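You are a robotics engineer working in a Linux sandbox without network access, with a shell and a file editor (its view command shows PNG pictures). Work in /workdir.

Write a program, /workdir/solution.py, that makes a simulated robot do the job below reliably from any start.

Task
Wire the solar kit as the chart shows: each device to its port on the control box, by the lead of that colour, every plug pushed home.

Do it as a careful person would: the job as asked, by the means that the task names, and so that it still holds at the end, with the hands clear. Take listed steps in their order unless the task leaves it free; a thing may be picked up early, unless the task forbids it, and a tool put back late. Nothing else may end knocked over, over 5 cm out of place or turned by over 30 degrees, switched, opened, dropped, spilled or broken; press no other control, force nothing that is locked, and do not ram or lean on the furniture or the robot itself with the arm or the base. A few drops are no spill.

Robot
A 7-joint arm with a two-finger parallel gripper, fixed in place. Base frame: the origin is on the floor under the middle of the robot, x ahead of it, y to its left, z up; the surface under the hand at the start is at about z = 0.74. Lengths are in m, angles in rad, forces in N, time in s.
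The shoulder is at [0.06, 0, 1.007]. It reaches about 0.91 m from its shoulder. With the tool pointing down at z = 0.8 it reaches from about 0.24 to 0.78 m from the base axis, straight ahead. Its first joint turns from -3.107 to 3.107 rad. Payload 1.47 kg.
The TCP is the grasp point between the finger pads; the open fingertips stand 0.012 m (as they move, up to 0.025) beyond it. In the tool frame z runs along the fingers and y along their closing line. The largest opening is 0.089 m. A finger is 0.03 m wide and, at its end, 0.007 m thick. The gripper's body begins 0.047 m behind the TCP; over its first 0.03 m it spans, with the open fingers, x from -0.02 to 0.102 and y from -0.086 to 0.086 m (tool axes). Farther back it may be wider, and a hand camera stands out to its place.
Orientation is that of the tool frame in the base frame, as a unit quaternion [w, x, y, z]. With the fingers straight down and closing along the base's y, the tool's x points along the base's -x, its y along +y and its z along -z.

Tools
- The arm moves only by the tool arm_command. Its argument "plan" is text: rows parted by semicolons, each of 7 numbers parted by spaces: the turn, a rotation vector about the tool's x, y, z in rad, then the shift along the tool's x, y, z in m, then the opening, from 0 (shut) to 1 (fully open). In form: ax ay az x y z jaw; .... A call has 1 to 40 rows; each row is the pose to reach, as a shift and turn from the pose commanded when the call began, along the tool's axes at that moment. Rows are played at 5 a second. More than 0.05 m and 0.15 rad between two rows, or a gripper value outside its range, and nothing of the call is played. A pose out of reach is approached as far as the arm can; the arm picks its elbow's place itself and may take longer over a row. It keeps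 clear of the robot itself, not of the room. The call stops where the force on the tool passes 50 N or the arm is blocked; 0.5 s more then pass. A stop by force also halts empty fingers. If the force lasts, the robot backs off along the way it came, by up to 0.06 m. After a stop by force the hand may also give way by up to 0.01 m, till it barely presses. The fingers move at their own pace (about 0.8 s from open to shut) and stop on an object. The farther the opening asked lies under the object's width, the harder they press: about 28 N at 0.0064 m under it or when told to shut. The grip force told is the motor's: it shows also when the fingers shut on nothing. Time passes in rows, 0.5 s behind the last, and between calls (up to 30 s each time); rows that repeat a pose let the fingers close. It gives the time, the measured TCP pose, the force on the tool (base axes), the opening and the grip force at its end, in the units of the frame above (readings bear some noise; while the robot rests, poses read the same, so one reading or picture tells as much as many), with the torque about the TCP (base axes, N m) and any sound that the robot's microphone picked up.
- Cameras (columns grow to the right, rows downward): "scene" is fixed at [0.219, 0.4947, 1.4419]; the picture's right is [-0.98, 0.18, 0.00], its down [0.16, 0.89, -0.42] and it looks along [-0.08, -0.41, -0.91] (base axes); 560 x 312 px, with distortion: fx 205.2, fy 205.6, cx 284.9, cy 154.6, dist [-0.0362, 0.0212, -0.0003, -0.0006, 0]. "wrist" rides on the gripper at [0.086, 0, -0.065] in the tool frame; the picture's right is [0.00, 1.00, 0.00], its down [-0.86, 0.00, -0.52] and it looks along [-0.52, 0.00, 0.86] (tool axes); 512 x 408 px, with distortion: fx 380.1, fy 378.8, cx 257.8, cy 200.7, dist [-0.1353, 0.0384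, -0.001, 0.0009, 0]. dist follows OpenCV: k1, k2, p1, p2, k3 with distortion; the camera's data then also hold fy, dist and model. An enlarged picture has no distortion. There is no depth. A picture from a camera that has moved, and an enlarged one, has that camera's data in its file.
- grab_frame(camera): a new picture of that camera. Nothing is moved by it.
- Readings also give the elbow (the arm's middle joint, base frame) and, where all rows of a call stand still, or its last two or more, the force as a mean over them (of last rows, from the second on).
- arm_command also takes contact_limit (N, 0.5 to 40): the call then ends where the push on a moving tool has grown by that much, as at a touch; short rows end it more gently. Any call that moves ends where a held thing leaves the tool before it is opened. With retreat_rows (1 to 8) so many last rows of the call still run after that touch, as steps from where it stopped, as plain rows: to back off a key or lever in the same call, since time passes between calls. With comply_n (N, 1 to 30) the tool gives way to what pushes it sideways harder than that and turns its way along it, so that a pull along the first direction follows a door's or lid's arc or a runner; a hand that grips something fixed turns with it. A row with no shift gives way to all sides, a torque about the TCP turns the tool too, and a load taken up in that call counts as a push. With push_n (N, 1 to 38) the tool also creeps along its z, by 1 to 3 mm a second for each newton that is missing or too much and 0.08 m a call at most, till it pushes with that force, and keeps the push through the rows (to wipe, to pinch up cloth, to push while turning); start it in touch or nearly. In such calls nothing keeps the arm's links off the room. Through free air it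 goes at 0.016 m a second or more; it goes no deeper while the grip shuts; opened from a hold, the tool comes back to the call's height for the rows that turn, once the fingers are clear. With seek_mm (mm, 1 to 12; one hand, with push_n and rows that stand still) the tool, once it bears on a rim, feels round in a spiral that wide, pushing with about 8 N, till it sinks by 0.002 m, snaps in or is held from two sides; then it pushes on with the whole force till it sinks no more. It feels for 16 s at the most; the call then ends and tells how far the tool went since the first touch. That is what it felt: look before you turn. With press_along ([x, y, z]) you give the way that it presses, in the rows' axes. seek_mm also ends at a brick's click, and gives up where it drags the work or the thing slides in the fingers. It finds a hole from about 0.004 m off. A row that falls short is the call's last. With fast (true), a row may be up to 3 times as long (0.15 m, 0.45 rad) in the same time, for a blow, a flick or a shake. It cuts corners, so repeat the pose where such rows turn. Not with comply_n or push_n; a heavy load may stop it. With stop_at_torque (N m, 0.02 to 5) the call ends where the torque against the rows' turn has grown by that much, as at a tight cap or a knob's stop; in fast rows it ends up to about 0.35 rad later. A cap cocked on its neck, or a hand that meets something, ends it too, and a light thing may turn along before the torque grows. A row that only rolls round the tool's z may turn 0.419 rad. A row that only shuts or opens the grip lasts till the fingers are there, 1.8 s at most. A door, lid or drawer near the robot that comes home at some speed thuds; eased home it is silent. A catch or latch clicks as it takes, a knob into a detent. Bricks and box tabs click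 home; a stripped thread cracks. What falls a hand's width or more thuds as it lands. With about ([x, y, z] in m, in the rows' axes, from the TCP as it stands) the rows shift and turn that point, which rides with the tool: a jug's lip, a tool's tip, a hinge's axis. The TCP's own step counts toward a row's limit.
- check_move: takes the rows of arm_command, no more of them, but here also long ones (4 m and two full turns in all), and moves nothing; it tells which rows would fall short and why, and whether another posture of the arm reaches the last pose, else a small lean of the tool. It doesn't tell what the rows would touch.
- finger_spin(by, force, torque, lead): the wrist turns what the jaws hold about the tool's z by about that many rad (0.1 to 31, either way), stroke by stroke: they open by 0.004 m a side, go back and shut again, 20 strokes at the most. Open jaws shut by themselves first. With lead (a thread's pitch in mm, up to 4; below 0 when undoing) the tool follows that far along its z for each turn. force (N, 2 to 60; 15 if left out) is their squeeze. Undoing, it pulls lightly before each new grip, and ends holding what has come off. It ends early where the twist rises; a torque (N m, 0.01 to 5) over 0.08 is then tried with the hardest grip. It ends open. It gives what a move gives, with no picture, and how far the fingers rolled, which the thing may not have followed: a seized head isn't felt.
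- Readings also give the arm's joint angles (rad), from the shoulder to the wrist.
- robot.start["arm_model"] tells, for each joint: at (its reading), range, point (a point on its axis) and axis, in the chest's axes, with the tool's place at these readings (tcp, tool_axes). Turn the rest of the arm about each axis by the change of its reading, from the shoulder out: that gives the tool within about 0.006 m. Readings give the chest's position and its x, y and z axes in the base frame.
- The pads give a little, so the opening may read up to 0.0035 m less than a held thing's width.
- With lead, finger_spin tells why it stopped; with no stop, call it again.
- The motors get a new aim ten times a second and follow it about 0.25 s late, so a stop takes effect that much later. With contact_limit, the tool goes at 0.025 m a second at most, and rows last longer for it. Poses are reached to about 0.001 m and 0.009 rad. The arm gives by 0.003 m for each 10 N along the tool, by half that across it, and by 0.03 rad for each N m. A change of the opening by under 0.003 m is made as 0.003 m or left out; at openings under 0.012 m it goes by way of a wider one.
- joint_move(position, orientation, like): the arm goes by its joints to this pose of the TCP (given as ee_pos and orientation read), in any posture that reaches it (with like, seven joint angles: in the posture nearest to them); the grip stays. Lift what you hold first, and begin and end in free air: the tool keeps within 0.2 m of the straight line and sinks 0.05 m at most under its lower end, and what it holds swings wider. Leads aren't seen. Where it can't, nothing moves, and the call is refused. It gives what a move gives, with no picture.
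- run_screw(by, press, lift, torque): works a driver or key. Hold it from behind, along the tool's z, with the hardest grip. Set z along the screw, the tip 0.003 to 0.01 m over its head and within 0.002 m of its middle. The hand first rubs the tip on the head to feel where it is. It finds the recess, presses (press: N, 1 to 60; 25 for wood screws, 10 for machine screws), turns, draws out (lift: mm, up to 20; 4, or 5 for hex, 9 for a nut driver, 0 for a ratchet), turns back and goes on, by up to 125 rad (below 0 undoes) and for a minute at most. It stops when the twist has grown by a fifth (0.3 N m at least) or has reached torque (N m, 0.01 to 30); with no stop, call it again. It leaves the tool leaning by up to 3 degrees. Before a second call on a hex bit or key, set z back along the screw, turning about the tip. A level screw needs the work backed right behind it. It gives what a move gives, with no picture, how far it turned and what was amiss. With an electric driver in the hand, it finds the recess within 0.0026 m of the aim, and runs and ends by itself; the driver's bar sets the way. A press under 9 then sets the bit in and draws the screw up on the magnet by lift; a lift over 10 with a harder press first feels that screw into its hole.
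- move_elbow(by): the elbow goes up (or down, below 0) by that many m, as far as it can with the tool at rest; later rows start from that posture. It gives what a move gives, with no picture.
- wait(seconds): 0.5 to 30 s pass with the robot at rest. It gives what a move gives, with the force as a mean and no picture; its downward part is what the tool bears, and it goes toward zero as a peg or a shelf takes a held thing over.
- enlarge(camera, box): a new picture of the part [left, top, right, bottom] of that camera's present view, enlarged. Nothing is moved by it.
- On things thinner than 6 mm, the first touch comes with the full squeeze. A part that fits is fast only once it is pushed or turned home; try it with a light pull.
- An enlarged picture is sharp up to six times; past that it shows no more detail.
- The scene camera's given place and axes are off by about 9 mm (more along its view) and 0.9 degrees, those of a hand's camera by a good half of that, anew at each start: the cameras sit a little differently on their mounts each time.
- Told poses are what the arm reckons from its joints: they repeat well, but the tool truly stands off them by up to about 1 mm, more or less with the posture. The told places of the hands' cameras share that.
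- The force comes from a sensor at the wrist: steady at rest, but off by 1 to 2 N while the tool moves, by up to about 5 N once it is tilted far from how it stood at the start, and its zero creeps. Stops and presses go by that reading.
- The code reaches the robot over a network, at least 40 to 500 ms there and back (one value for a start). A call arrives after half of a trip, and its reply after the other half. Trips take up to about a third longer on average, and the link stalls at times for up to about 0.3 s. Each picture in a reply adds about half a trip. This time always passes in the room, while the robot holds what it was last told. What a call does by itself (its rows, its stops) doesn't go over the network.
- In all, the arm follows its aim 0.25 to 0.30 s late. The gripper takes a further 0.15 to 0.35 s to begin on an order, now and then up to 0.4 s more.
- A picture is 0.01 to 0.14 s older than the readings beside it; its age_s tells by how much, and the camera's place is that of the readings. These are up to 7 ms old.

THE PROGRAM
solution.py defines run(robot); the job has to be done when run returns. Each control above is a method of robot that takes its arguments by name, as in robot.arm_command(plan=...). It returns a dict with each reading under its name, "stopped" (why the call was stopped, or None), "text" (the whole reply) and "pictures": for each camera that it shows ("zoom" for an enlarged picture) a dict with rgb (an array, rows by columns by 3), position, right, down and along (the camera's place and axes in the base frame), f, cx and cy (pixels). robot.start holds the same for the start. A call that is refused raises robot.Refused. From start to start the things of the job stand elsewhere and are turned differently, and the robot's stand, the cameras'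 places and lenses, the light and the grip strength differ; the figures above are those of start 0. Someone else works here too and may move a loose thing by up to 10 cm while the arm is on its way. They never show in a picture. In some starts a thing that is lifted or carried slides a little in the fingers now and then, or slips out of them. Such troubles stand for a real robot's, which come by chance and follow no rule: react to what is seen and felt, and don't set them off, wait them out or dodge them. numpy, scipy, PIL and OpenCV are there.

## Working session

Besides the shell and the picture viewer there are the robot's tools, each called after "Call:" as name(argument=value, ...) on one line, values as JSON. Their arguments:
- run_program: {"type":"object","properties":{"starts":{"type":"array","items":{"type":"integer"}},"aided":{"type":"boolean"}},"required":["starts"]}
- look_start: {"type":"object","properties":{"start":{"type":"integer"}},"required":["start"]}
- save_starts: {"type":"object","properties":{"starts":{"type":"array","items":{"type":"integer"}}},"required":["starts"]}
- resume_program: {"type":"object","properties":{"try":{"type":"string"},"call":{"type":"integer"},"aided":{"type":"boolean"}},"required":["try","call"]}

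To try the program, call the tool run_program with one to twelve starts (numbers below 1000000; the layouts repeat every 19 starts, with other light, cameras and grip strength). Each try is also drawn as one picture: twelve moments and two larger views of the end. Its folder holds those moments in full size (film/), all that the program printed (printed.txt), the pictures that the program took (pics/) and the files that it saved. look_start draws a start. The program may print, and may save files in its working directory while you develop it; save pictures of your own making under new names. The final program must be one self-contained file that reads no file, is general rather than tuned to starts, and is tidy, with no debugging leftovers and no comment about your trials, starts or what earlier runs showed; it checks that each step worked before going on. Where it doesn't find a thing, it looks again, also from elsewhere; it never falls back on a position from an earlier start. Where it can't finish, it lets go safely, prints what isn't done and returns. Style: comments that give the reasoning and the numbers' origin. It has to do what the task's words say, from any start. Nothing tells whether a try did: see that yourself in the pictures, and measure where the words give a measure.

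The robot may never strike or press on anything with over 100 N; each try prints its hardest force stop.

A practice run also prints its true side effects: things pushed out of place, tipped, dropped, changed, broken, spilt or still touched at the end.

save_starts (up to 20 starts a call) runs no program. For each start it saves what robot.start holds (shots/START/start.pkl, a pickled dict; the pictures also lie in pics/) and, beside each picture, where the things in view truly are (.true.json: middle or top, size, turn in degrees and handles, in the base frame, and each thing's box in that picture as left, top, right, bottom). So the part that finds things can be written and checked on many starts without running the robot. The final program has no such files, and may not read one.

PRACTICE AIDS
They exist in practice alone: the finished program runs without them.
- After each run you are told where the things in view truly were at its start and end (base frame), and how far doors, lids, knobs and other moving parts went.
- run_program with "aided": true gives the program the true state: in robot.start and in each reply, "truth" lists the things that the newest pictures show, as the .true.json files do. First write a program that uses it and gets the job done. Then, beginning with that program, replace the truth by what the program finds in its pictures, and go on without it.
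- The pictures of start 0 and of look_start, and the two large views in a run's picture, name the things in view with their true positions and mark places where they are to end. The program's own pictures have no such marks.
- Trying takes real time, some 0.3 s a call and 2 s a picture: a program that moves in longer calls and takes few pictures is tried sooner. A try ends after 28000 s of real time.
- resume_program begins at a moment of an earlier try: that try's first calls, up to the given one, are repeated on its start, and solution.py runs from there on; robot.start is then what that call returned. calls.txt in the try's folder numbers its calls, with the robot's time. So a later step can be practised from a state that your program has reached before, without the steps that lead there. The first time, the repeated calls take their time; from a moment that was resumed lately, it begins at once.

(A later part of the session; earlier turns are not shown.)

```bash
cd /workdir && cat src/kit.py src/plan.py
```

```text
class Eye:
    """The hand camera."""

    def __init__(self, arm):
        self.arm, self.mount = arm, np.zeros(6)
        self.first = Picture(arm.robot.start['pictures']['wrist'])
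        self.place, self.axes = arm.R.T @ (self.first.c - arm.p), arm.R.T @ self.first.R

    def facing(self, target, R, distance, above=0.0):
        """The TCP's place at which the target shows that far off, and by that angle above the picture's middle."""
        return target - R @ (self.place + self.axes @ (0, -np.sin(above), np.cos(above)) * distance)

    def go(self, target, R, distance, above=0.0):
        """Turns the camera on a target, if the hand has room there."""
        p = self.facing(target, R, distance, above)
        return self.arm.gap(hand_points(p, R, self.arm.jaw)) > 0.006 and self.arm.reach(p, R)

    def look(self):
        return Picture(self.arm.robot.grab_frame(camera='wrist')['pictures']['wrist'], self.mount)

    def fingers(self, picture):
        """The part of a picture that the fingers hide."""
        arm, hidden = self.arm, np.zeros((picture.height, picture.width), np.uint8)
        for side in (-1, 1):
            finger = block((-0.017, 0.017), side * (arm.jaw / 2 + np.array([-0.003, 0.02])), (-0.02, TIP))
            cv2.fillConvexPoly(hidden, hull(picture.pixels(finger @ arm.R.T + arm.p)).astype(np.int32), 1)
        return hidden

    def zoom(self, points):
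        """An enlarged picture of the part of the present view that holds these points."""
        arm, size = self.arm, np.array([self.first.width, self.first.height])
        local = (points - arm.p) @ arm.R - self.place
        uv = self.first.pixels(self.first.c + local @ self.axes @ self.first.R.T)
        # The box keeps the picture's shape, and past six times there is no more detail.
        extent = np.ceil(size * np.clip((np.ptp(uv, axis=0) / size).max(), 1 / 6, 1))
        corner = np.clip(np.round((uv.min(0) + uv.max(0) - extent) / 2), 0, size - extent)
        reply = arm.robot.enlarge(camera='wrist', box=[int(v) for v in (*corner, *corner + extent)])
        return Picture(reply['pictures']['zoom'], self.mount)


@dataclass(eq=False)
class Socket:
    name: str
    colour: str
    place: np.ndarray = None    # the middle of its mouth, once it is found
    yaw: float = 0.0            # the way into it
    filled: bool = False
    sightings: list = field(default_factory=list)

    def around(self, sideways, up):
        return placed(block((0,), (-sideways, sideways), (0,)), self.place, self.yaw)[[0, 0, 1, 1]] + np.outer(
            (-up, up, -up, up), UP)


class Kit:
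    """Where the box, the row of devices and their sockets are."""

    def __init__(self, eye):
        self.eye, self.arm = eye, eye.arm
        self.ports = [Socket(port + ' port', colour) for colour, port, _ in CHART]
        self.devices = [Socket(device, colour) for colour, _, device in CHART]
        self.sockets = self.ports + self.devices
        self.box = self.box_yaw = self.origin = self.yaw = None
        self.spots, self.row_known = [], False

    def point(self, u, v, z=TABLE):
        """Row axes: u runs into the devices' faces from their line, v to the left from the box."""
        return at_level(self.origin + u * heading(self.yaw) + v * left_of(self.yaw), z)

    def uv(self, points):
        return (points - self.origin) @ heading(self.yaw), (points - self.origin) @ left_of(self.yaw)

    def box_gap(self, points):
        local = points - self.box
        return np.maximum.reduce([-local @ heading(self.box_yaw), np.abs(local @ left_of(self.box_yaw)) - BOX[1] / 2,
                                  points[..., 2] - TABLE - BOX[2]])

    def gaps(self, points):
        """How far each point is from the box, from the devices (taken as one wall) and from the plugs in place."""
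        u, z = self.uv(points)[0], points[..., 2]
        gaps = [np.maximum(-u, z - DEVICE_TOP), 0.15 - u, self.box_gap(points)]      # the chart stands 0.26 behind
        for socket in self.sockets:
            if socket.filled:
                local = points - socket.place
                gaps.append(np.maximum.reduce([-local @ heading(socket.yaw) - 0.045, local[..., 2] - 0.008,
                                               np.abs(local @ left_of(socket.yaw)) - 0.009, -local[..., 2] - 0.02]))
        return np.minimum.reduce(gaps)

    def gap(self, points):
        return self.gaps(points).min()

    def is_open(self, points):
        """Which points lie on the table in front of the kit."""
        u, v = self.uv(points)
        return (self.gaps(points) > 0) & (u > TABLE_FRONT - 0.01) & (v > TABLE_RIGHT - 0.01) & (v < TABLE_LEFT + 0.01)

    def box_stayed(self, picture, hidden):
        """Whether the box's top is orange all over, as far as this picture shows it."""
        top = placed(patch((0.006, BOX[0] - 0.006), BOX[1] / 2 - 0.006), at_level(self.box, TABLE + BOX[2]), self.box_yaw)
        rgb, inside = picture.sample(top[None], hidden)
        return inside.mean() < 0.3 or is_orange(rgb)[inside].mean() > 0.9

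    def set_box(self, middle, yaw):
        self.box, self.box_yaw = middle, yaw
        for k, port in enumerate(self.ports):
            port.place, port.yaw = middle + left_of(yaw) * PORT_PITCH * (2 - k), yaw

    def find_box(self, azimuth):
        """Looks for the box from high up, first at this azimuth and then further and further round."""
        self.arm.grip(FULL_OPENING)     # half-shut fingers would hide it
        for swing in (0, 0.5, -0.5, 1.1, -1.1):
            aim, lean = azimuth + swing, 0.0
            while lean < 0.3 and self.arm.reach(heading(aim) * 0.36 + UP * 1.12, tool(aim, lean)):
                overlap, middle, yaw = find_box(self.eye.look())
                log('box', overlap, middle, yaw)
                if overlap > 0.87:
                    self.set_box(middle, yaw)
                    return True
                if overlap < 0.4:
                    break
                aim, lean = bearing(middle), lean + 0.2
        return False

    def sight_ports(self):
        """Finds the five ports in the present view; they have to agree on how far they are off."""
        picture = self.eye.zoom(np.vstack([port.around(0.028, 0.022) for port in self.ports]))
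        best = {port: socket_spots(picture, port.place, port.yaw, port.colour == USB_LEAD, (0.017, 0.012))[:1]
                for port in self.ports}
        best = {port: spots[0] for port, spots in best.items() if spots and spots[0].score > 0.4}
        if len(best) < 3:
            return False
        shifts = np.array([spot.place() - port.place for port, spot in best.items()])
        agree = np.linalg.norm(shifts - np.median(shifts, 0), axis=1) < 0.004
        log('  ports', ['%.2f' % spot.score for spot in best.values()], np.median(shifts, 0), agree.sum())
        if agree.sum() < 3:
            return False
        for port in itertools.compress(best, agree):
            port.sightings.append(best[port])
        return True

    def calibrate(self):
        """Fits the camera's mount and the box's place to the sightings of the ports from all sides."""
        spots = [(2 - k, spot) for k, port in enumerate(self.ports) for spot in port.sightings]

        def errors(x):
            pictures = {spot.picture: Picture(spot.picture.data, x[:6]) for _, spot in spots}
            misses = [(pictures[spot.picture].pixels(x[6:9] + left_of(x[9]) * PORT_PITCH * k) - spot.pixel)
                      / spot.picture.K[0, 0] for k, spot in spots]
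            # Sightings are good to about 0.002 rad; the mount is off by about 5 mm and half a degree.
            return np.r_[np.ravel(misses) / 0.002, x[:3] / 0.005, x[3:6] / 0.009, (x[8] - SOCKET_LEVEL) / 0.0005]

        fit = least_squares(errors, np.r_[self.eye.mount, self.box, self.box_yaw], loss='soft_l1', x_scale=0.001)
        self.eye.mount = fit.x[:6]
        self.set_box(at_level(fit.x[6:9], SOCKET_LEVEL), fit.x[9])
        log('  fit', fit.x, 'rms %.2f' % np.sqrt(np.mean(fit.fun[:-7] ** 2)))
        return np.sqrt(np.mean(fit.fun[:-7] ** 2)) < 2.5

    def study_box(self):
        """Looks at the ports from five sides: turning the camera about them shows how it sits on its mount."""
        self.origin, self.yaw, self.arm.gap = self.box, self.box_yaw, self.gap
        self.arm.grip(0.03)
        seen = 0
        for port in self.ports:
            port.sightings = []
        for swing, lean, distance in ((0, 0.3, 0.27), (0, 0.65, 0.21), (-0.6, 0.35, 0.24), (0, 0.2, 0.21),
                                      (0.6, 0.35, 0.24), (0.3, 0.5, 0.25), (-0.3, 0.5, 0.25)):
            if seen < 5 and self.eye.go(self.box, tool(self.box_yaw + swing, lean), distance) and self.sight_ports():
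                seen += 1
                fits = self.calibrate()
        self.origin, self.yaw = self.box, self.box_yaw
        return seen >= 4 and fits

    def measure(self, socket, reach, least=0.4):
        """The socket as the present view shows it within reach (sideways, up) of where it is thought to be."""
        picture = self.eye.zoom(socket.around(reach[0] + 0.013, reach[1] + 0.012))
        spots = socket_spots(picture, socket.place, socket.yaw, socket.colour == USB_LEAD, reach)
        log('  measure', socket.name, [('%.2f' % s.score, s.kind(), s.place() - socket.place) for s in spots[:2]])
        return spots[0] if spots and spots[0].score > least else None

    def correct(self, socket, place):
        if socket in self.ports:
            self.set_box(self.box + place - socket.place, self.box_yaw)
        else:
            socket.place = place

    def doubt(self, socket):
        log('DOUBT', socket.name)

    def find_devices(self, swing=0.0, close=False):
        """Goes along the row: at first higher than any device, since the box may stand askew to it."""
        for v in (0.23, -0.22, -0.39):
            middle, R = self.point(0, v, SOCKET_LEVEL), tool(self.yaw + swing, 0.4 if close else 0.2)
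            if (self.eye.go(middle, R, 0.28) if close and self.row_known else
                    self.arm.reach(at_level(self.eye.facing(middle, R, 0.4), DEVICE_TOP + 0.04), R)):
                picture = self.eye.zoom(np.array([middle + side * left_of(self.yaw) for side in (-0.15, 0.15)]))
                for usb, depth in itertools.product((False, True), ruler(0.01 if self.row_known else 0.13, 0.02)):
                    self.spots += socket_spots(picture, middle + depth * heading(self.yaw), self.yaw, usb, (0.13, 0.02))
                self.name_devices(self.fit_row())
            if all(device.place is not None for device in self.devices):
                break

    def fit_row(self):
        """The devices' sockets stand on one line. Finds it and returns the spots on it, best first."""
        distinct = []
        for spot in sorted(self.spots, key=lambda spot: -spot.score):
            if (spot.score > (0.55 if spot.usb else 0.45) and spot.kind()
                    and abs((spot.place() - self.box) @ left_of(self.box_yaw)) > BOX[1] / 2 + 0.025
                    and all(np.linalg.norm(spot.place() - other.place()) > 0.015 for other in distinct)):
                distinct.append(spot)
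        places = np.array([spot.place() for spot in distinct]).reshape(-1, 3)
        weights = np.array([spot.score for spot in distinct]) ** 3
        best, members = 0.0, np.zeros(len(places), bool)
        for a, b in itertools.permutations(places[:12], 2):
            yaw = bearing(a - b) - np.pi / 2
            near = np.abs((places - a) @ heading(yaw)) < 0.006
            if (np.linalg.norm(a - b) > 0.08 and abs(wrap(yaw - self.box_yaw)) < 0.6
                    and abs((self.box - a) @ heading(yaw)) < 0.13 and weights[near].sum() > best):
                best, members = weights[near].sum(), near
        if best < 0.9:
            return []
        u, v = self.uv(places[members])
        slope, offset = np.polyfit(v, u, 1, w=weights[members])
        self.origin, self.yaw = self.point(offset, 0, SOCKET_LEVEL), self.yaw - np.arctan(slope)
        self.row_known = members.sum() >= 3
        return list(itertools.compress(distinct, members))

    def name_devices(self, spots):
        """A device is known by the face around its socket. Of the pale ones the round lamp's is the whiter."""
        dark, pale, teal, brown = ([spot for spot in spots if spot.kind() == kind]
                                   for kind in ('dark', 'pale', 'teal', 'brown'))
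        lamps = sorted(pale[:2], key=lambda spot: -spot.ground.sum()) if len(pale) > 1 else []
        for device, found in zip(self.devices, (dark, lamps, lamps[1:], teal, brown)):
            device.yaw = self.yaw
            if found and self.row_known and device.place is None:
                device.place = found[0].place()
                log('  device', device.name, np.array(self.uv(device.place)), '%.2f' % found[0].score)

    def survey(self):
        overlap, middle, _ = find_box(Picture(self.arm.robot.start['pictures']['scene']))
        azimuth = bearing(middle) if overlap > 0.5 else 0.0
        for swing in (0, 0.2, -0.2):
            if self.find_box(azimuth + swing) and self.study_box():
                self.find_devices()
                return True
        return False


@dataclass
class Hold:
    """A way to take hold of a lead that lies on the table."""
    p: np.ndarray               # the TCP with the fingertips on the table
    R: np.ndarray
    jaw: float                  # the opening on the way down
    width: float                # what the fingers should then find between them
    tips: float = 0.0           # how far above the table the fingertips stay

    def raised(self, by):
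        return self.p + UP * by, self.R


def standing(point, R, jaw):
    """The TCP's place above a point at which the lowest corner of the fingertips touches the table."""
    return at_level(point, TABLE - hand_points(np.zeros(3), R, jaw)[:, 2].min())


def firm_hold(colour, middle, yaw):
    """The hold for plugging in: as deep as the table allows, and far enough back for the tips to clear the socket's face."""
    R, jaw = tool(yaw, LEAN), plug_width(colour) + 0.008
    return Hold(standing(middle - heading(yaw) * GRIP_BACK, R, jaw), R, jaw, plug_width(colour))


def home_pose(socket):
    """The tool's pose when a plug in the firm hold is home."""
    hold = firm_hold(socket.colour, socket.place - heading(socket.yaw) * HALF_BODY, socket.yaw)
    return hold.raised(SOCKET_LEVEL - TABLE - plug_height(socket.colour) / 2)


def finger_zone(along, width, jaw):
    return patch(along, jaw / 2 + 0.008, width / 2 + 0.002)


class Planner:
    """Works out from a map of the table how a plug can be got at."""

    def __init__(self, kit, table):
        self.kit, self.arm, self.table = kit, kit.arm, table

    def share(self, layer, zone, middle, yaw):
        return self.table.read(layer, placed(zone, middle, yaw)).mean(-1)

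    def fits(self, hold):
        return self.kit.gap(hand_points(hold.p, hold.R, hold.jaw)) > 0.004

    def anchor(self, colour):
        """Where the lead's other end is fixed, if it is."""
        return next((socket.place for socket in self.kit.sockets if socket.colour == colour and socket.filled), None)

    def lies_free(self, plug):
        """The leaning fingertips touch the table with their rear half; in front they clear a cord, but not a plug."""
        anything, thick = self.table.clutter(plug.colour, plug.cord[:8], plug)
        hold = firm_hold(plug.colour, plug.middle, plug.yaw)
        return (self.share(anything, finger_zone((-0.02, -0.004), hold.width, hold.jaw), plug.middle, plug.yaw) < 0.02
                and self.share(thick, finger_zone((-0.022, 0.011), hold.width, hold.jaw), plug.middle, plug.yaw) < 0.02)

    def route(self, colour, hold, p, R, height, then=()):
        """A way from a hold up, across and to p, R that the hand clears and the joints allow, or None."""
        top, end, anchor = at_level(hold.p, height), at_level(p, max(height, p[2])), self.anchor(colour)
        if anchor is not None and np.linalg.norm(anchor - hold.p) > LEAD_LENGTH - 0.09:
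            # A stretched lead has no slack for the lift, so the hand gives way towards its other end.
            top = top + unit(at_level(anchor - hold.p, 0)) * 0.04
        short = turn_of(R @ hold.R.T)[2]
        # Where the last joint would run out, the plug goes the long way round, higher, to pass over its own cord.
        for swing, rise in [(short, 0.0)] + [(short - np.sign(short) * 2 * np.pi, 0.05)] * bool(then):
            tries = 0
            for out in (0.0, 0.04, 0.08, 0.13, 0.19):
                bow = UP * rise - heading(self.kit.yaw) * out
                way = [(hold.p, hold.R), (top + at_level(bow, 0) / 4, hold.R)] + [
                    (top + (end - top) * t + bow * np.sin(np.pi * t) ** 0.7, turn(UP * swing * t) @ hold.R)
                    for t in (0.25, 0.5, 0.75)] + [(end, R), (p, R)]
                if tries < 2 and self.arm.clearance(way, hold.width) > 0.003:
                    if self.arm.can_follow([hold.raised(0.08), *way, *then]):
                        return way
                    tries += 1
        return None

    def way_to(self, plug, socket):
        """The way on which the plug, taken in the firm hold, goes straight to this socket, or None."""
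        hold, (home, R) = firm_hold(plug.colour, plug.middle, plug.yaw), home_pose(socket)
        before = at_level(home - heading(socket.yaw) * 0.05, CARRY)
        return self.route(plug.colour, hold, before, R, CARRY, [(home, R)]) if self.fits(hold) else None

    def body_holds(self, plug):
        """Upright fingers that stop just above the cords take a plug by its upper half."""
        thick, width = self.table.clutter(plug.colour, plug.cord[:8], plug)[1], plug_width(plug.colour)
        for along, flip in itertools.product((0, -0.008, 0.008), (0, np.pi)):
            point, R, jaw = plug.middle + heading(plug.yaw) * along, tool(plug.yaw + flip), width + 0.008
            hold = Hold(standing(point, R, jaw), R, jaw, width, CORD + 0.0003)
            if self.fits(hold) and self.share(thick, finger_zone((-0.016, 0.016), width, jaw), point, plug.yaw) < 0.02:
                yield hold

    def cord_holds(self, colour, cord, indices, plug=None):
        """Holds on the cord at those of its points where it lies alone."""
        for k in indices:
            stretch = cord[max(k - 6, 0):k + 7]
            yaw, anything = bearing(stretch[0] - stretch[-1]), self.table.clutter(colour, stretch, plug)[0]
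            point = stretch[2:-2].mean(0)
            if self.share(anything, finger_zone((-0.016, 0.016), 0, 0.016), point, yaw) < 0.02:
                for flip in (0, np.pi):
                    hold = Hold(standing(point, tool(yaw + flip), 0.016), tool(yaw + flip), 0.016, CORD)
                    if self.fits(hold):
                        yield hold

    def landings(self, colour):
        """Places in the open middle of the table that the lead reaches."""
        kit, anchor = self.kit, self.anchor(colour)
        places = np.array([kit.point(u, v) for u in np.arange(-0.25, -0.07, 0.01) for v in np.arange(-0.36, 0.33, 0.01)])
        places = places[(np.hypot(*places[:, :2].T) > 0.3) & (kit.gaps(places + UP * 0.03) > 0.04)]
        return places if anchor is None else places[np.linalg.norm(places - anchor, axis=1) < LEAD_LENGTH - 0.1]

    def move_plug(self, plug, holds, sockets):
        """(hold, way) that lays the plug where the firm hold can take it and bring it to one of the sockets."""
        # The cord is springy: a plug stays as it is laid only if it points away from where its cord lies,
        # and if it has been drawn there rather than pushed.
        pivot = plug.cord[30] if len(plug.cord) > 30 else plug.middle - heading(plug.yaw) * 0.14
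        places = self.landings(plug.colour)
        yaws = bearing(places - pivot) + wrap(plug.yaw - bearing(plug.middle - pivot)) / 2
        moved, pushed = (np.linalg.norm(places - plug.middle, axis=1),
                         np.linalg.norm(plug.middle - pivot) - np.linalg.norm(places - pivot, axis=1))
        clutter = self.table.clutter(plug.colour, plug.cord[:30], plug)[0]
        cost = (moved + (moved < 0.025) + 2 * np.maximum(pushed, 0)
                + 3 * self.share(clutter, patch((-0.026, 0.022), 0.022)[::3], places, yaws)
                + self.share(clutter, patch((-0.04, 0.034), 0.034)[::7], places, yaws))
        for hold in itertools.islice(holds, 4):
            order, tries = np.argsort(cost)[:400], 0
            while len(order) and tries < 4:
                k, order = order[0], order[1:]
                laid = Plug(plug.colour, at_level(places[k], plug.middle[2]), yaws[k], 0)
                swing, firm = turn(UP * (yaws[k] - plug.yaw)), firm_hold(plug.colour, laid.middle, laid.yaw)
                end = replace(hold, p=laid.middle + swing @ (hold.p - plug.middle), R=swing @ hold.R, jaw=hold.jaw + 0.01)
                if self.fits(end) and self.fits(replace(firm, jaw=firm.jaw + 0.025)):
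                    way = self.route(plug.colour, hold, end.p, end.R, hold.p[2] + 0.045)
                    if way and any(self.way_to(laid, socket) for socket in sockets):
                        return hold, way
                    # What the joints refuse at one place they mostly refuse near it too.
                    order, tries = order[np.linalg.norm(places[order] - places[k], axis=1) > 0.06], tries + 1
        return None

    def drag_cord(self, colour, cord, holds):
        """(hold, way) that draws the cord's first point, and what hangs on it, after the hand into the open."""
        places = self.landings(colour)
        middle = np.linalg.norm(places - self.kit.point(-0.16, 0), axis=1)
        for hold in itertools.islice(holds, 6):
            drawn = np.linalg.norm(places - cord[0], axis=1) - np.linalg.norm(hold.p - cord[0])
            cost = 2 * np.abs(drawn - 0.08) + 0.5 * np.linalg.norm(places - hold.p, axis=1) + 0.5 * middle
            for k in np.argsort(cost)[:100:20]:
                end = replace(hold, p=at_level(places[k], hold.p[2]), jaw=hold.jaw + 0.01)
                way = self.fits(end) and self.route(colour, hold, end.p, end.R, hold.p[2] + 0.08)
                if way:
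                    return hold, way
        return None

    def rake(self, plug):
        """(hold, pull): shut fingers, slanted away from the kit, go down behind the cord and draw it out."""
        kit, best = self.kit, (np.inf, None)
        anything, thick = self.table.clutter(plug.colour, plug.cord[:25], plug)
        distance = kit.gaps(plug.middle + UP * 0.05)
        for k, side in itertools.product(range(4, min(len(plug.cord) - 3, 14), 3), (-1, 1)):
            yaw = bearing(plug.cord[k - 3] - plug.cord[k + 3])
            inward = left_of(yaw) * np.sign(left_of(yaw) @ heading(kit.yaw))
            R = tool(bearing(inward) - side * np.pi / 2, 0, side * 0.6)
            edge = at_level(plug.cord[k] + inward * 0.007, TABLE)
            hold = Hold(edge - R @ (0, -side * 0.007, TIP), R, 0.0, 0.0)
            pull = -inward * np.clip(0.085 - distance + 0.002 * k, 0.03, 0.07)
            track = patch((-0.008, np.linalg.norm(pull) + 0.012), 0.017)
            cost = (0.002 * k + self.share(anything, track, edge, bearing(pull))
                    + 3 * self.share(thick, track, edge, bearing(pull)))
            way = [(hold.p + UP * 0.08 + pull / 2, R), hold.raised(0.03), hold.raised(0), (hold.p + pull, R)]
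            if (cost < best[0] and inward @ heading(kit.yaw) > 0.5 and self.arm.clearance(way, 0) > 0.002
                    and self.arm.can_follow(way)):
                best = cost, (hold, pull)
        return best[1]
```

```bash
cd /workdir && cat src/job.py; cat sm.py lg.sh maps.py; ls
```

```text
class Job:
    def __init__(self, robot):
        self.arm = Arm(robot)
        self.eye = Eye(self.arm)
        self.kit = Kit(self.eye)
        self.table = None
        self.tried = []         # (what, colour, where), so that what doesn't help isn't done over and over

    def open_sockets(self, colour):
        return [socket for socket in self.kit.sockets if socket.colour == colour and not socket.filled]

    def map_table(self):
        """Maps the table from three places. Returns whether the box still stands where it stood."""
        kit, arm, stayed = self.kit, self.arm, True
        self.table = TableMap(kit.origin, kit.yaw, kit.is_open)
        for v in sorted((0.22, -0.03, -0.28), reverse=bool(kit.uv(arm.p)[1] > 0)):
            target = kit.point(-0.18, v)
            # The last joint ends where the tool faces straight out; the hand stays on its present side of that.
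            askew = wrap(kit.yaw - bearing(target))
            yaw = bearing(target) + (min(askew, 0.2) if arm.q[6] < 0 else max(askew, -0.2))
            if self.eye.go(target, tool(yaw, -0.25), 0.44, 0.12) or self.eye.go(target, tool(yaw), 0.4, 0.3):
                arm.grip(FULL_OPENING)
                picture = self.eye.look()
                hidden = self.eye.fingers(picture)
                self.table.paste(picture, hidden)
                stayed &= kit.box_stayed(picture, hidden)
        return stayed

    def fit_plug(self, colour, pose, spread, rear_only=False):
        middle, axes = pose(np.zeros(len(spread)))
        picture = self.eye.zoom(middle + block((-0.034, 0.028), (-0.02, 0.02), (-0.012, 0.012)) @ axes.T)
        x, mismatch = fit_plug(picture, colour, self.table.wood, pose, np.array(spread), rear_only)
        log('    fit', x, 'mismatch %.2f' % mismatch, 'call', _CALLS[0])
        return x, mismatch

    def lower(self, hold):
        """Puts the fingertips down. Returns how far above the table they were stopped."""
        self.arm.move([hold.raised(0.03), hold.raised(hold.tips + 0.016)], jaw=hold.jaw)
        self.arm.move([hold.raised(hold.tips or -0.003)], step=0.003, contact_limit=3)
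        height = self.arm.p[2] - hold.p[2]
        log('    lowered %.4f' % height, np.round(self.arm.reply['ft_force'], 1))
        if self.arm.reply['stopped']:
            self.arm.shift(UP * 0.0004)
        return height

    def holds(self, width):
        return abs(self.arm.opening - width) < 0.002

    def let_go(self, jaw):
        self.arm.grip(jaw)
        self.arm.shift(UP * 0.07)

    def take(self, hold):
        if self.lower(hold) < hold.tips + 0.0025 + 0.002 * (hold.tips > 0):
            self.arm.grip(0)
            log('    opening %.4f' % self.arm.opening)
            if self.holds(hold.width):
                return True
        self.let_go(hold.jaw)
        return False

    def carry(self, way):
        """Gently, so that a cord that is caught stops the hand before it is hurt or pulls a plug out."""
        return self.arm.move(way, contact_limit=8)

    def lay_down(self, hold, p, R):
        """Lays what the hand holds on the table at p; if the cord holds it back, where it gets to."""
        self.carry([(at_level(p, max(self.arm.p[2], p[2] + 0.03)), R), (p + UP * (hold.tips + 0.012), R)])
        self.arm.move([(at_level(self.arm.p, p[2] + hold.tips + 0.001), self.arm.R)], step=0.004, contact_limit=3)
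        self.let_go(hold.jaw + 0.004)

    def lay_elsewhere(self, hold, way):
        self.arm.grip(hold.jaw)
        if self.arm.reach(*hold.raised(0.08), way) and self.take(hold):
            arrived = self.carry(way[1:-1])
            if not self.holds(hold.width):
                self.let_go(hold.jaw)
            else:
                self.lay_down(hold, *(way[-1] if arrived else way[0]))

    def rake(self, hold, pull):
        arm = self.arm
        arm.grip(0)
        if arm.reach(hold.p + UP * 0.08 + pull / 2, hold.R, [hold.raised(0), (hold.p + pull, hold.R)]):
            if self.lower(hold) < 0.006:
                arm.shift(pull, step=0.01, contact_limit=10)
                arm.shift(UP * 0.004 - unit(pull) * 0.006)
            arm.shift(UP * 0.08 + pull / 3)

    def plug_in(self, plug, socket, way):
        arm, colour = self.arm, plug.colour
        hold = firm_hold(colour, plug.middle, plug.yaw)
        arm.grip(hold.jaw)
        if not arm.reach(*hold.raised(0.08), way + [home_pose(socket)]):
            return
        # A last close look, since the lead may have been moved meanwhile.
        x, mismatch = self.fit_plug(colour, lambda x: (plug.middle + (x[0], x[1], 0), turn(UP * (plug.yaw + x[2]))),
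                                    (0.006, 0.006, 0.2))
        hold = firm_hold(colour, plug.middle + (x[0], x[1], 0), plug.yaw + x[2])
        if mismatch > 0.45 or self.kit.gap(hand_points(hold.p, hold.R, hold.jaw)) < 0.001 or not self.take(hold):
            return
        # The plug sits that much lower in the fingers as they stood higher than the table allows.
        sag = np.clip(arm.p[2] - hold.p[2], 0, 0.002)
        if self.carry(way[1:]) and self.sight_socket(socket, hold.p):
            for sideways, up in ((0, 0), (0, 0.002), (0, -0.002), (0.002, 0.001), (-0.002, 0.001), (0, 0.004)):
                if not self.holds(hold.width):
                    break
                result = self.insert(socket, left_of(socket.yaw) * sideways + UP * (up + sag))
                if result != 'missed':
                    return self.finish(socket, result == 'home')
        if self.holds(hold.width):
            self.carry([(arm.p - heading(socket.yaw) * 0.01, arm.R), (at_level(arm.p - heading(socket.yaw) * 0.03, CARRY), arm.R)])
            self.carry(way[-2:0:-1])
            self.lay_down(hold, hold.p, hold.R)
        else:
            self.let_go(hold.jaw)

    def sight_socket(self, socket, came_from):
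        """Looks past the fingers at the socket, first from the side that the cord trails to."""
        (home, R), left = home_pose(socket), left_of(socket.yaw)
        first = 1 if (came_from - home) @ left > 0 else -1
        for side in (first, -first):
            p = home - heading(socket.yaw) * 0.035 + left * side * 0.035 + UP * 0.06
            if self.arm.clearance([(self.arm.p, self.arm.R), (p, R)], self.arm.opening) > 0.002 and self.carry([(p, R)]):
                spot = self.kit.measure(socket, (0.014, 0.01), 0.6)
                if spot:
                    self.kit.correct(socket, spot.place())
                    return True
        self.kit.doubt(socket)
        return False

    def push(self, start, R, inward, depth, most):
        """Pushes along a line from start, step by step: 'home' at the snap, else 'missed' or 'stuck'.

        The arm gives by about 0.5 mm for each newton and sinks as it does, which would cock the plug in the
        fingers. So each step aims anew at the line, and the line follows the push of the hole's chamfer.
        """
        arm, touched = self.arm, None
        arm.play([(start, R)] * 2)
        zero = np.array(arm.reply['ft_force'])
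        for _ in range(30):
            force = np.array(arm.reply['ft_force']) - zero
            push, gone = -force @ inward, (arm.p - start) @ inward
            log('      ', np.round((arm.p - start) @ turn(UP * bearing(inward)) * 1e3, 1), np.round(force @ turn(UP * bearing(inward)), 1))
            if 'snap' in arm.reply['text']:
                return 'home'
            if touched is None and push > 1.5:
                touched = gone, push
            if touched and 5 < push - touched[1] < 10 and gone - touched[0] < 0.0007 and gone < depth - PIN / 2:
                return 'missed'
            if push > most or gone > depth + 0.003:
                break
            start = start + np.clip((force + push * inward) * 0.00015, -0.0004, 0.0004) * (touched is not None)
            arm.play([(start + inward * (gone + 0.0018), R)] * 2)
        return 'stuck'

    def insert(self, socket, offset):
        """Brings the pin to the socket from above, between the plugs beside it, and pushes it in."""
        arm, (home, R), inward = self.arm, home_pose(socket), heading(socket.yaw)
        start = home + offset - inward * (PIN + 0.004)
        if np.linalg.norm(arm.p - start) > 0.02:
            before = start - inward * 0.005
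            if not arm.move([(before + UP * 0.03, R), (before, R)], contact_limit=6):
                return 'missed'
        arm.move([(start, R)])
        result = self.push(start, R, inward, PIN + 0.004, 25)
        log('    insert', result, 'end', np.round((arm.p - home - offset) @ turn(UP * socket.yaw) * 1e3, 1), 'offset', offset, 'call', _CALLS[0])
        self.ease(inward)
        if result == 'missed':
            arm.shift(-inward * 0.004)
        return result

    def ease(self, inward):
        """Takes the push off, so that the hand doesn't jump when it lets go."""
        self.arm.shift(inward * min(np.array(self.arm.reply['ft_force']) @ inward, 0) * 0.0004)

    def stands_out(self, socket):
        """How far the plug in this socket is from home, as the present view shows it; None if there is none."""
        inward, axes = heading(socket.yaw), turn(UP * socket.yaw)
        x, mismatch = self.fit_plug(socket.colour, lambda x: (socket.place - inward * HALF_BODY + axes @ (-x[0], x[1], 0), axes),
                                    (0.005, 0.002), rear_only=True)
        return x[0] if mismatch < 0.6 else None

    def finish(self, socket, snapped):
        arm = self.arm
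        arm.grip(plug_width(socket.colour) + 0.01)
        arm.move([(arm.p + UP * 0.02 - heading(socket.yaw) * 0.006, arm.R), (arm.p + UP * 0.06 - heading(socket.yaw) * 0.025, arm.R)])
        out = self.stands_out(socket)
        socket.filled = snapped or out is not None

    def fresh(self, what, colour, place, most):
        return sum(w == what and c == colour and np.linalg.norm(p - place) < 0.015 for w, c, p in self.tried) < most

    def options(self, plan, plug, partner):
        """What can be done with this plug, the most direct first: (what, how often at one place, planning, action)."""
        sockets = [socket for socket in self.open_sockets(plug.colour) if socket.place is not None]
        # The left plug of a pair goes to the left socket, so that the lead gets no twist.
        on_left = partner is not None and (plug.middle - partner.middle) @ left_of(plug.yaw) > 0
        sockets.sort(key=lambda socket: self.kit.uv(socket.place)[1], reverse=bool(on_left))
        near, far = range(6, min(len(plug.cord) - 4, 13), 2), range(14, len(plug.cord) - 4, 3)

        def direct():
            ways = ((socket, plan.way_to(plug, socket)) for socket in sockets if plan.lies_free(plug))
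            return next(((plug, socket, way) for socket, way in ways if way), None)

        yield 0.0, 'plug in', 3, direct, self.plug_in
        yield 0.1, 'move by body', 1, lambda: plan.move_plug(plug, plan.body_holds(plug), sockets), self.lay_elsewhere
        yield 0.11, 'move by cord', 1, lambda: plan.move_plug(plug, plan.cord_holds(plug.colour, plug.cord, near, plug), sockets), self.lay_elsewhere
        yield 0.12, 'rake', 2, lambda: not plan.fits(firm_hold(plug.colour, plug.middle, plug.yaw)) and plan.rake(plug), self.rake
        yield 0.9, 'drag', 2, lambda: plan.drag_cord(plug.colour, plug.cord, plan.cord_holds(plug.colour, plug.cord, far, plug)), self.lay_elsewhere

    def step(self):
        """Does one thing towards the job. False if there was nothing that could be done."""
        plan, options, seen = Planner(self.kit, self.table), [], []
        for colour in TINTS:
            wanted = len(self.open_sockets(colour))
            plugs = self.table.plugs(colour)[:wanted] if wanted else []
            log('  ', colour, wanted, [(*np.round(self.kit.uv(p.middle), 3).tolist(), round(float(wrap(p.yaw - self.kit.yaw)), 1), round(float(p.score), 2)) for p in plugs]) if wanted else None
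            for plug in plugs:
                # A lead that is begun is finished. Then come those near the kit, which later loops would cover.
                rank = -self.kit.uv(plug.middle)[0] - 0.3 * (wanted == 1)
                partner = next((other for other in plugs if other is not plug), None)
                options += [(rank + cost, plug, *rest) for cost, *rest in self.options(plan, plug, partner)]
                seen.append(plug)
        dump_map(self, seen)
        for _, plug, what, most, planning, action in sorted(options, key=lambda option: option[0]):
            found = self.fresh(what, plug.colour, plug.middle, most) and planning()
            if found:
                log('>>', what, plug.colour, np.array(self.kit.uv(plug.middle)), found[1].name if what == 'plug in' else '', 't', self.arm.reply['t'], 'call', _CALLS[0], 'real %.0f' % (time.time() - _T0))
                self.tried.append((what, plug.colour, plug.middle))
                action(*found)
                return True
        return False

    def work(self):
        kit = self.kit
        if not kit.survey():
            return
        for _ in range(22):
            if all(socket.filled for socket in kit.sockets):
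                break
            if not self.map_table():
                log('BOX MOVED')
                kit.find_box(bearing(kit.box))
            elif not self.step():
                break
        for socket in kit.sockets:
            if socket.filled and self.eye.go(socket.place, tool(socket.yaw, 0.2), 0.2):
                log('check', socket.name, self.stands_out(socket))


def run(robot):
    robot = counted(robot)
    job = Job(robot)
    job.work()
    job.arm.move([(aloft(job.arm.p), job.arm.R)])
    log('END', [socket.name for socket in job.kit.sockets if not socket.filled], 'real %.0f' % (time.time() - _T0))
    log('TIMES', {k: (v[0], round(v[1])) for k, v in _TIMES.items()})
import sys,re
# one line per action
for r in sys.argv[1:]:
    print('==',r); out=[]; cur=None
    for l in open(f'/workdir/runs/{r}/log.txt'):
        if l.startswith('>>'):
            m=re.match(r'>> (.*?) (yellow|red|blue|green|white) \[\s*(\S+)\s+(\S+)\s*\] (.*?) ?t \S+ call (\d+)',l)
            out.append('%s %s %s(%.0f,%.0f)%s:'%(m[6],m[1].replace('move by ','').replace('plug in','IN'),m[2][0],float(m[3])*100,float(m[4])*100,m[5].replace(' port','').replace(' lamp','').replace('solar ','').replace('desk ','')))
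        elif not out and 'REFUSED' not in l and not l.startswith(('END','DOUBT')): continue
        elif 'insert' in l: out[-1]+=' '+l.split()[1]+(' F%.0f'%F)
        elif re.match(r'\s+\[.*\] \[',l):
            f=-float(l.split('[')[2].split()[0]); F=f if abs(f)<1 else max(F,f) if 'F' in dir() else f
        elif 'REFUSED' in l: out=out or ['']; out[-1]+=' REF'
        elif l.startswith(('DOUBT','BOX','NOTE')): out=out or ['']; out[-1]+=' '+l.strip()
        elif 'opening' in l:
            o=float(l.split()[1])
            if not(0.0115<o<0.0145 or 0.016<o<0.0185 or 0.003<o<0.005): out[-1]+=' op%.1f'%(o*1e3)
        elif 'lowered' in l:
            h=float(l.split()[1])
            if h>0.0025 and not('body' in out[-1] and h<0.006): out[-1]+=' low%.1f'%(h*1e3)
        elif 'mismatch' in l and float(l.split('mismatch')[1].split()[0])>0.45: out[-1]+=' mis'
        elif 'stop:' in l and not re.search(r'row \d+: the force on the tool changed.*\[\s*\S+\s+\S+\s+0\.00[0-5]',l): out[-1]+=' STOP('+('force' if 'force' in l else l.split('stop:')[1][:45].strip())+')'
        elif 'HEARD' in l and 'snap' not in l: out[-1]+=' '+l.split(':')[1].strip()
        elif l.startswith('check'):
            v=l.split()[-1]
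            if v=='None' or abs(float(v))>0.0015: out[-1]+=' | '+l.strip()[:30]
        elif l.startswith(('END','TIMES')): out.append(l.strip())
    print('\n'.join(out) if len(sys.argv)<3 else '; '.join(o for o in out if not o.startswith('TIMES')))
# lg.sh run from to
grep -v "^   [a-z]* [12] \[\|ports\|^  fit\|the force on the tool changed by.*[ -]0\.[0-9] *\]$\|it sank and bears.*\]$\|^  device" runs/$1/log.txt | sed 's/stopped in row [0-9]*: //; s/; the commanded pose.*//; s/array(//; s/  */ /g; s/it sank and bears again, or is held from two sides/sank/' | cut -c1-150 | sed -n "${2:-1},${3:-400}p"
import sys,glob,cv2,numpy as np
# maps.py run first count [cols]
fs=sorted(glob.glob(f'/workdir/runs/{sys.argv[1]}/map_*.png'),key=lambda f:int(f.split('_')[-1][:-4]))[int(sys.argv[2]):][:int(sys.argv[3])]; nc=int(sys.argv[4]) if len(sys.argv)>4 else 3
g=[]
for f in fs:
    i=cv2.resize(cv2.imread(f)[:,40:960],None,fx=0.6,fy=0.6,interpolation=cv2.INTER_AREA); cv2.putText(i,f.split('_')[-1][:-4],(4,16),0,0.55,(0,255,255),1); i[-1]=90; i[:,-1]=90; g.append(i)
while len(g)%nc: g.append(g[0]*0)
cv2.imwrite('/workdir/v/a.png',np.vstack([np.hstack(g[k:k+nc]) for k in range(0,len(g),nc)]))
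base.py
build.sh
cam_part.py
cat_im.py
ex1.py
ex10.py
ex11.py
ex12.py
ex13.py
ex14.py
ex15.py
ex2.py
ex3.py
ex4.py
ex5.py
ex6.py
ex7.py
ex8.py
ex9.py
he0.npy
kin.py
kin_part.py
lg.sh
m0.py
maps.py
model0.py
pics
runs
sheet.py
shots
sm.py
solution.py
src
start0
t1.py
t10.py
t11.py
t12.py
t13.py
t14.py
t2.py
t3.py
t4.py
t5.py
t6.py
t7.py
t8.py
t9.py
util.py
v
```

```bash
cd /workdir && python3 sm.py 021_start1; ls runs/021_start1 | head -50; ls runs/021_start1/film; nproc
```

```text
== 021_start1
32 IN w(-7,-17)USB: home F10
72 rake w(-1,-18):
88 IN w(-6,-14)radio: home F18
133 IN y(-13,-7)panel: home F11
166 IN y(-16,-1)SOLAR: home F8
199 rake g(-6,7): STOP(force) low3.5
216 IN g(-10,10)FAN: STOP(force) STOP(force)
239 body g(-10,7):
258 IN g(-10,2)FAN: STOP(force) low7.6
272 IN g(-10,2)FAN: low2.7
286 IN g(-11,2)FAN: missed F12 stuck F20
334 cord g(-20,9):
352 IN g(-25,4)fan: missed F8 home F9
389 IN r(-20,-16)LAMP 1: DOUBT LAMP 1 port BOX MOVED
426 IN r(-20,-16)LAMP 1: missed F10 home F11
473 rake r(-2,1): STOP(force) low10.3
490 rake r(-2,1): STOP(force) low3.2
507 IN b(-22,9)LAMP 2: DOUBT LAMP 2 port thud, thud 526
532 drag r(-2,1): STOP(force) low4.2
545 drag r(-2,1): STOP(force) low4.2
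END ['LAMP 2 port', 'round lamp', 'tube lamp'] real 1820
TIMES {'joint_move': (121, 230), 'grab_frame': (68, 42), 'arm_command': (266, 525), 'enlarge': (39, 30), 'arm_command+cl': (69, 956)}
calls.txt
film
film.png
log.txt
map_032.png
map_072.png
map_088.png
map_133.png
map_166.png
map_199.png
map_216.png
map_239.png
map_258.png
map_272.png
map_286.png
map_334.png
map_352.png
map_389.png
map_426.png
map_473.png
map_490.png
map_507.png
map_532.png
map_545.png
map_558.png
pics
printed.txt
solution.py
state_032.pkl
state_072.pkl
state_088.pkl
state_133.pkl
state_166.pkl
state_199.pkl
state_216.pkl
state_239.pkl
state_258.pkl
state_272.pkl
state_286.pkl
state_334.pkl
state_352.pkl
state_389.pkl
state_426.pkl
state_473.pkl
state_490.pkl
state_507.pkl
state_532.pkl
state_545.pkl
state_558.pkl
00_0s.png
01_46s.png
02_77s.png
03_117s.png
04_150s.png
05_227s.png
06_301s.png
07_424s.png
08_526s.png
09_743s.png
10_873s.png
11_989s.png
2
```

```bash
cd /workdir && python3 maps.py 021_start1 0 12 3; ls runs | tail -20
```

```text
016_start4
016_start7
017_start0
017_start1
017_start12
017_start14
017_start17
017_start4
017_start7
017_start9
018_start0
018_start14
019_start0
020_start0
021_start0
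021_start1
021_start12
021_start4
021_start7
021_start9
```

View /workdir/v/a.png

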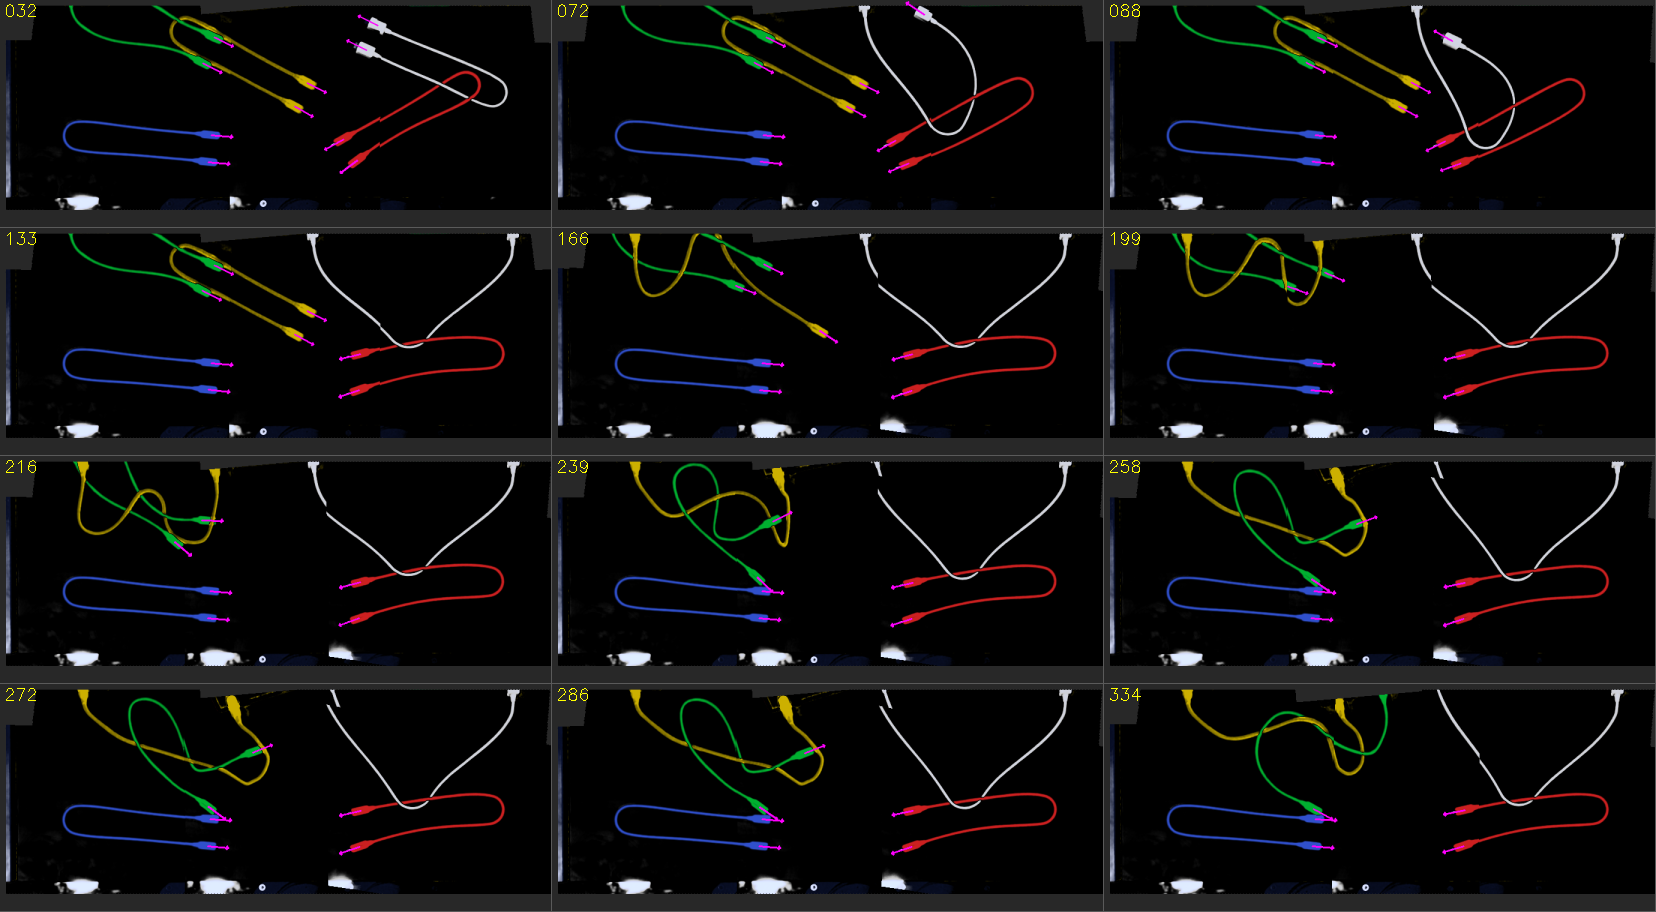

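```bash
cd /workdir && python3 maps.py 021_start1 12 9 3; cp v/a.png v/b.png; python3 sm.py 021_start9; python3 maps.py 021_start9 0 24 4; sh lg.sh 021_start1 | awk '/call 199/,/call 286/' | grep -v '^ \[' | head -60
```

```text
== 021_start9
 REF
34 IN w(-7,-16)USB: home F13
74 cord w(-2,-16):
96 IN w(-8,-27)radio: home F18
137 IN g(-10,0)fan: missed F9 home F14
181 rake g(-1,-6):
202 IN g(-6,-2)FAN: home F11
240 IN y(-15,-4)panel: home F9
274 body r(-11,-17):
293 IN r(-8,-18)LAMP 1: DOUBT LAMP 1 port
318 IN r(-7,-19)LAMP 1: DOUBT LAMP 1 port
341 IN r(-4,-19)LAMP 1: STOP(force) low8.7
359 IN r(-4,-19)LAMP 1: STOP(force) low9.4
377 IN r(-3,-19)LAMP 1: STOP(force) low10.0
395 cord r(-3,-19): op2.8
415 IN r(-10,-34)LAMP 1: DOUBT LAMP 1 port
440 IN r(-10,-34)LAMP 1: DOUBT LAMP 1 port
465 IN r(-10,-34)LAMP 1: DOUBT LAMP 1 port
490 body r(-10,-34):
513 IN r(-12,-36)LAMP 1: DOUBT LAMP 1 port
538 IN r(-12,-36)LAMP 1: DOUBT LAMP 1 port
563 IN r(-12,-36)LAMP 1: DOUBT LAMP 1 port
590 body r(-12,-36):
END ['SOLAR port', 'LAMP 1 port', 'LAMP 2 port', 'round lamp', 'tube lamp'] real 2071
TIMES {'joint_move': (141, 271), 'grab_frame': (67, 42), 'arm_command': (267, 402), 'enlarge': (34, 24), 'arm_command+cl': (94, 1256)}
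>> rake green [-0.0646 0.0715] t 353.9 call 199 real 564
 stop: the force on the tool changed by as much as was aske [0.0003 0.0004 0.0065] [-0.9 -0.3 2. ]
 lowered 0.0035 [-0.9 -0.3 2. ]
>> plug in green [-0.0975 0.1039] FAN port t 378.9 call 216 real 605
 fit [-0.0026 -0.0081 -0.0112] mismatch 0.07 call 221
 lowered 0.0002 [-0.4 0.2 0.8]
 opening 0.0133
 stop: the force on the tool changed by as much as was ask [-0.01 0.0715 -0.0006] [ 0.2 3.1 -3.4]
 stop: the force on the tool changed by as much as was aske [-0.0004 -0.1206 -0.0018] [ 0.8 5.8 -3.4]
 stop: the force on the tool changed by as much as was aske [0.0005 0.0011 0.0027] [-0.2 0.7 1.4]
>> move by body green [-0.0995 0.0718] t 428.7 call 239 real 741
 lowered 0.0047 [0. 0.2 0.2]
 opening 0.0129
>> plug in green [-0.1037 0.0183] FAN port t 462.3 call 258 real 800
 fit [-0.0019 -0.0028 0.0137] mismatch 0.11 call 261
 stop: the force on the tool changed by as much as was aske [-0.0001 0.0006 0.0106] [0.9 0.5 1.8]
 lowered 0.0076 [0.9 0.5 1.8]
>> plug in green [-0.1043 0.0187] FAN port t 482.6 call 272 real 822
 fit [-0.0019 -0.0025 -0.0007] mismatch 0.10 call 275
 stop: the force on the tool changed by as much as was aske [0.0006 0.0011 0.0057] [0.5 0.8 1.7]
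 lowered 0.0027 [0.5 0.8 1.7]
>> plug in green [-0.1058 0.018 ] FAN port t 503.4 call 286 real 849
```

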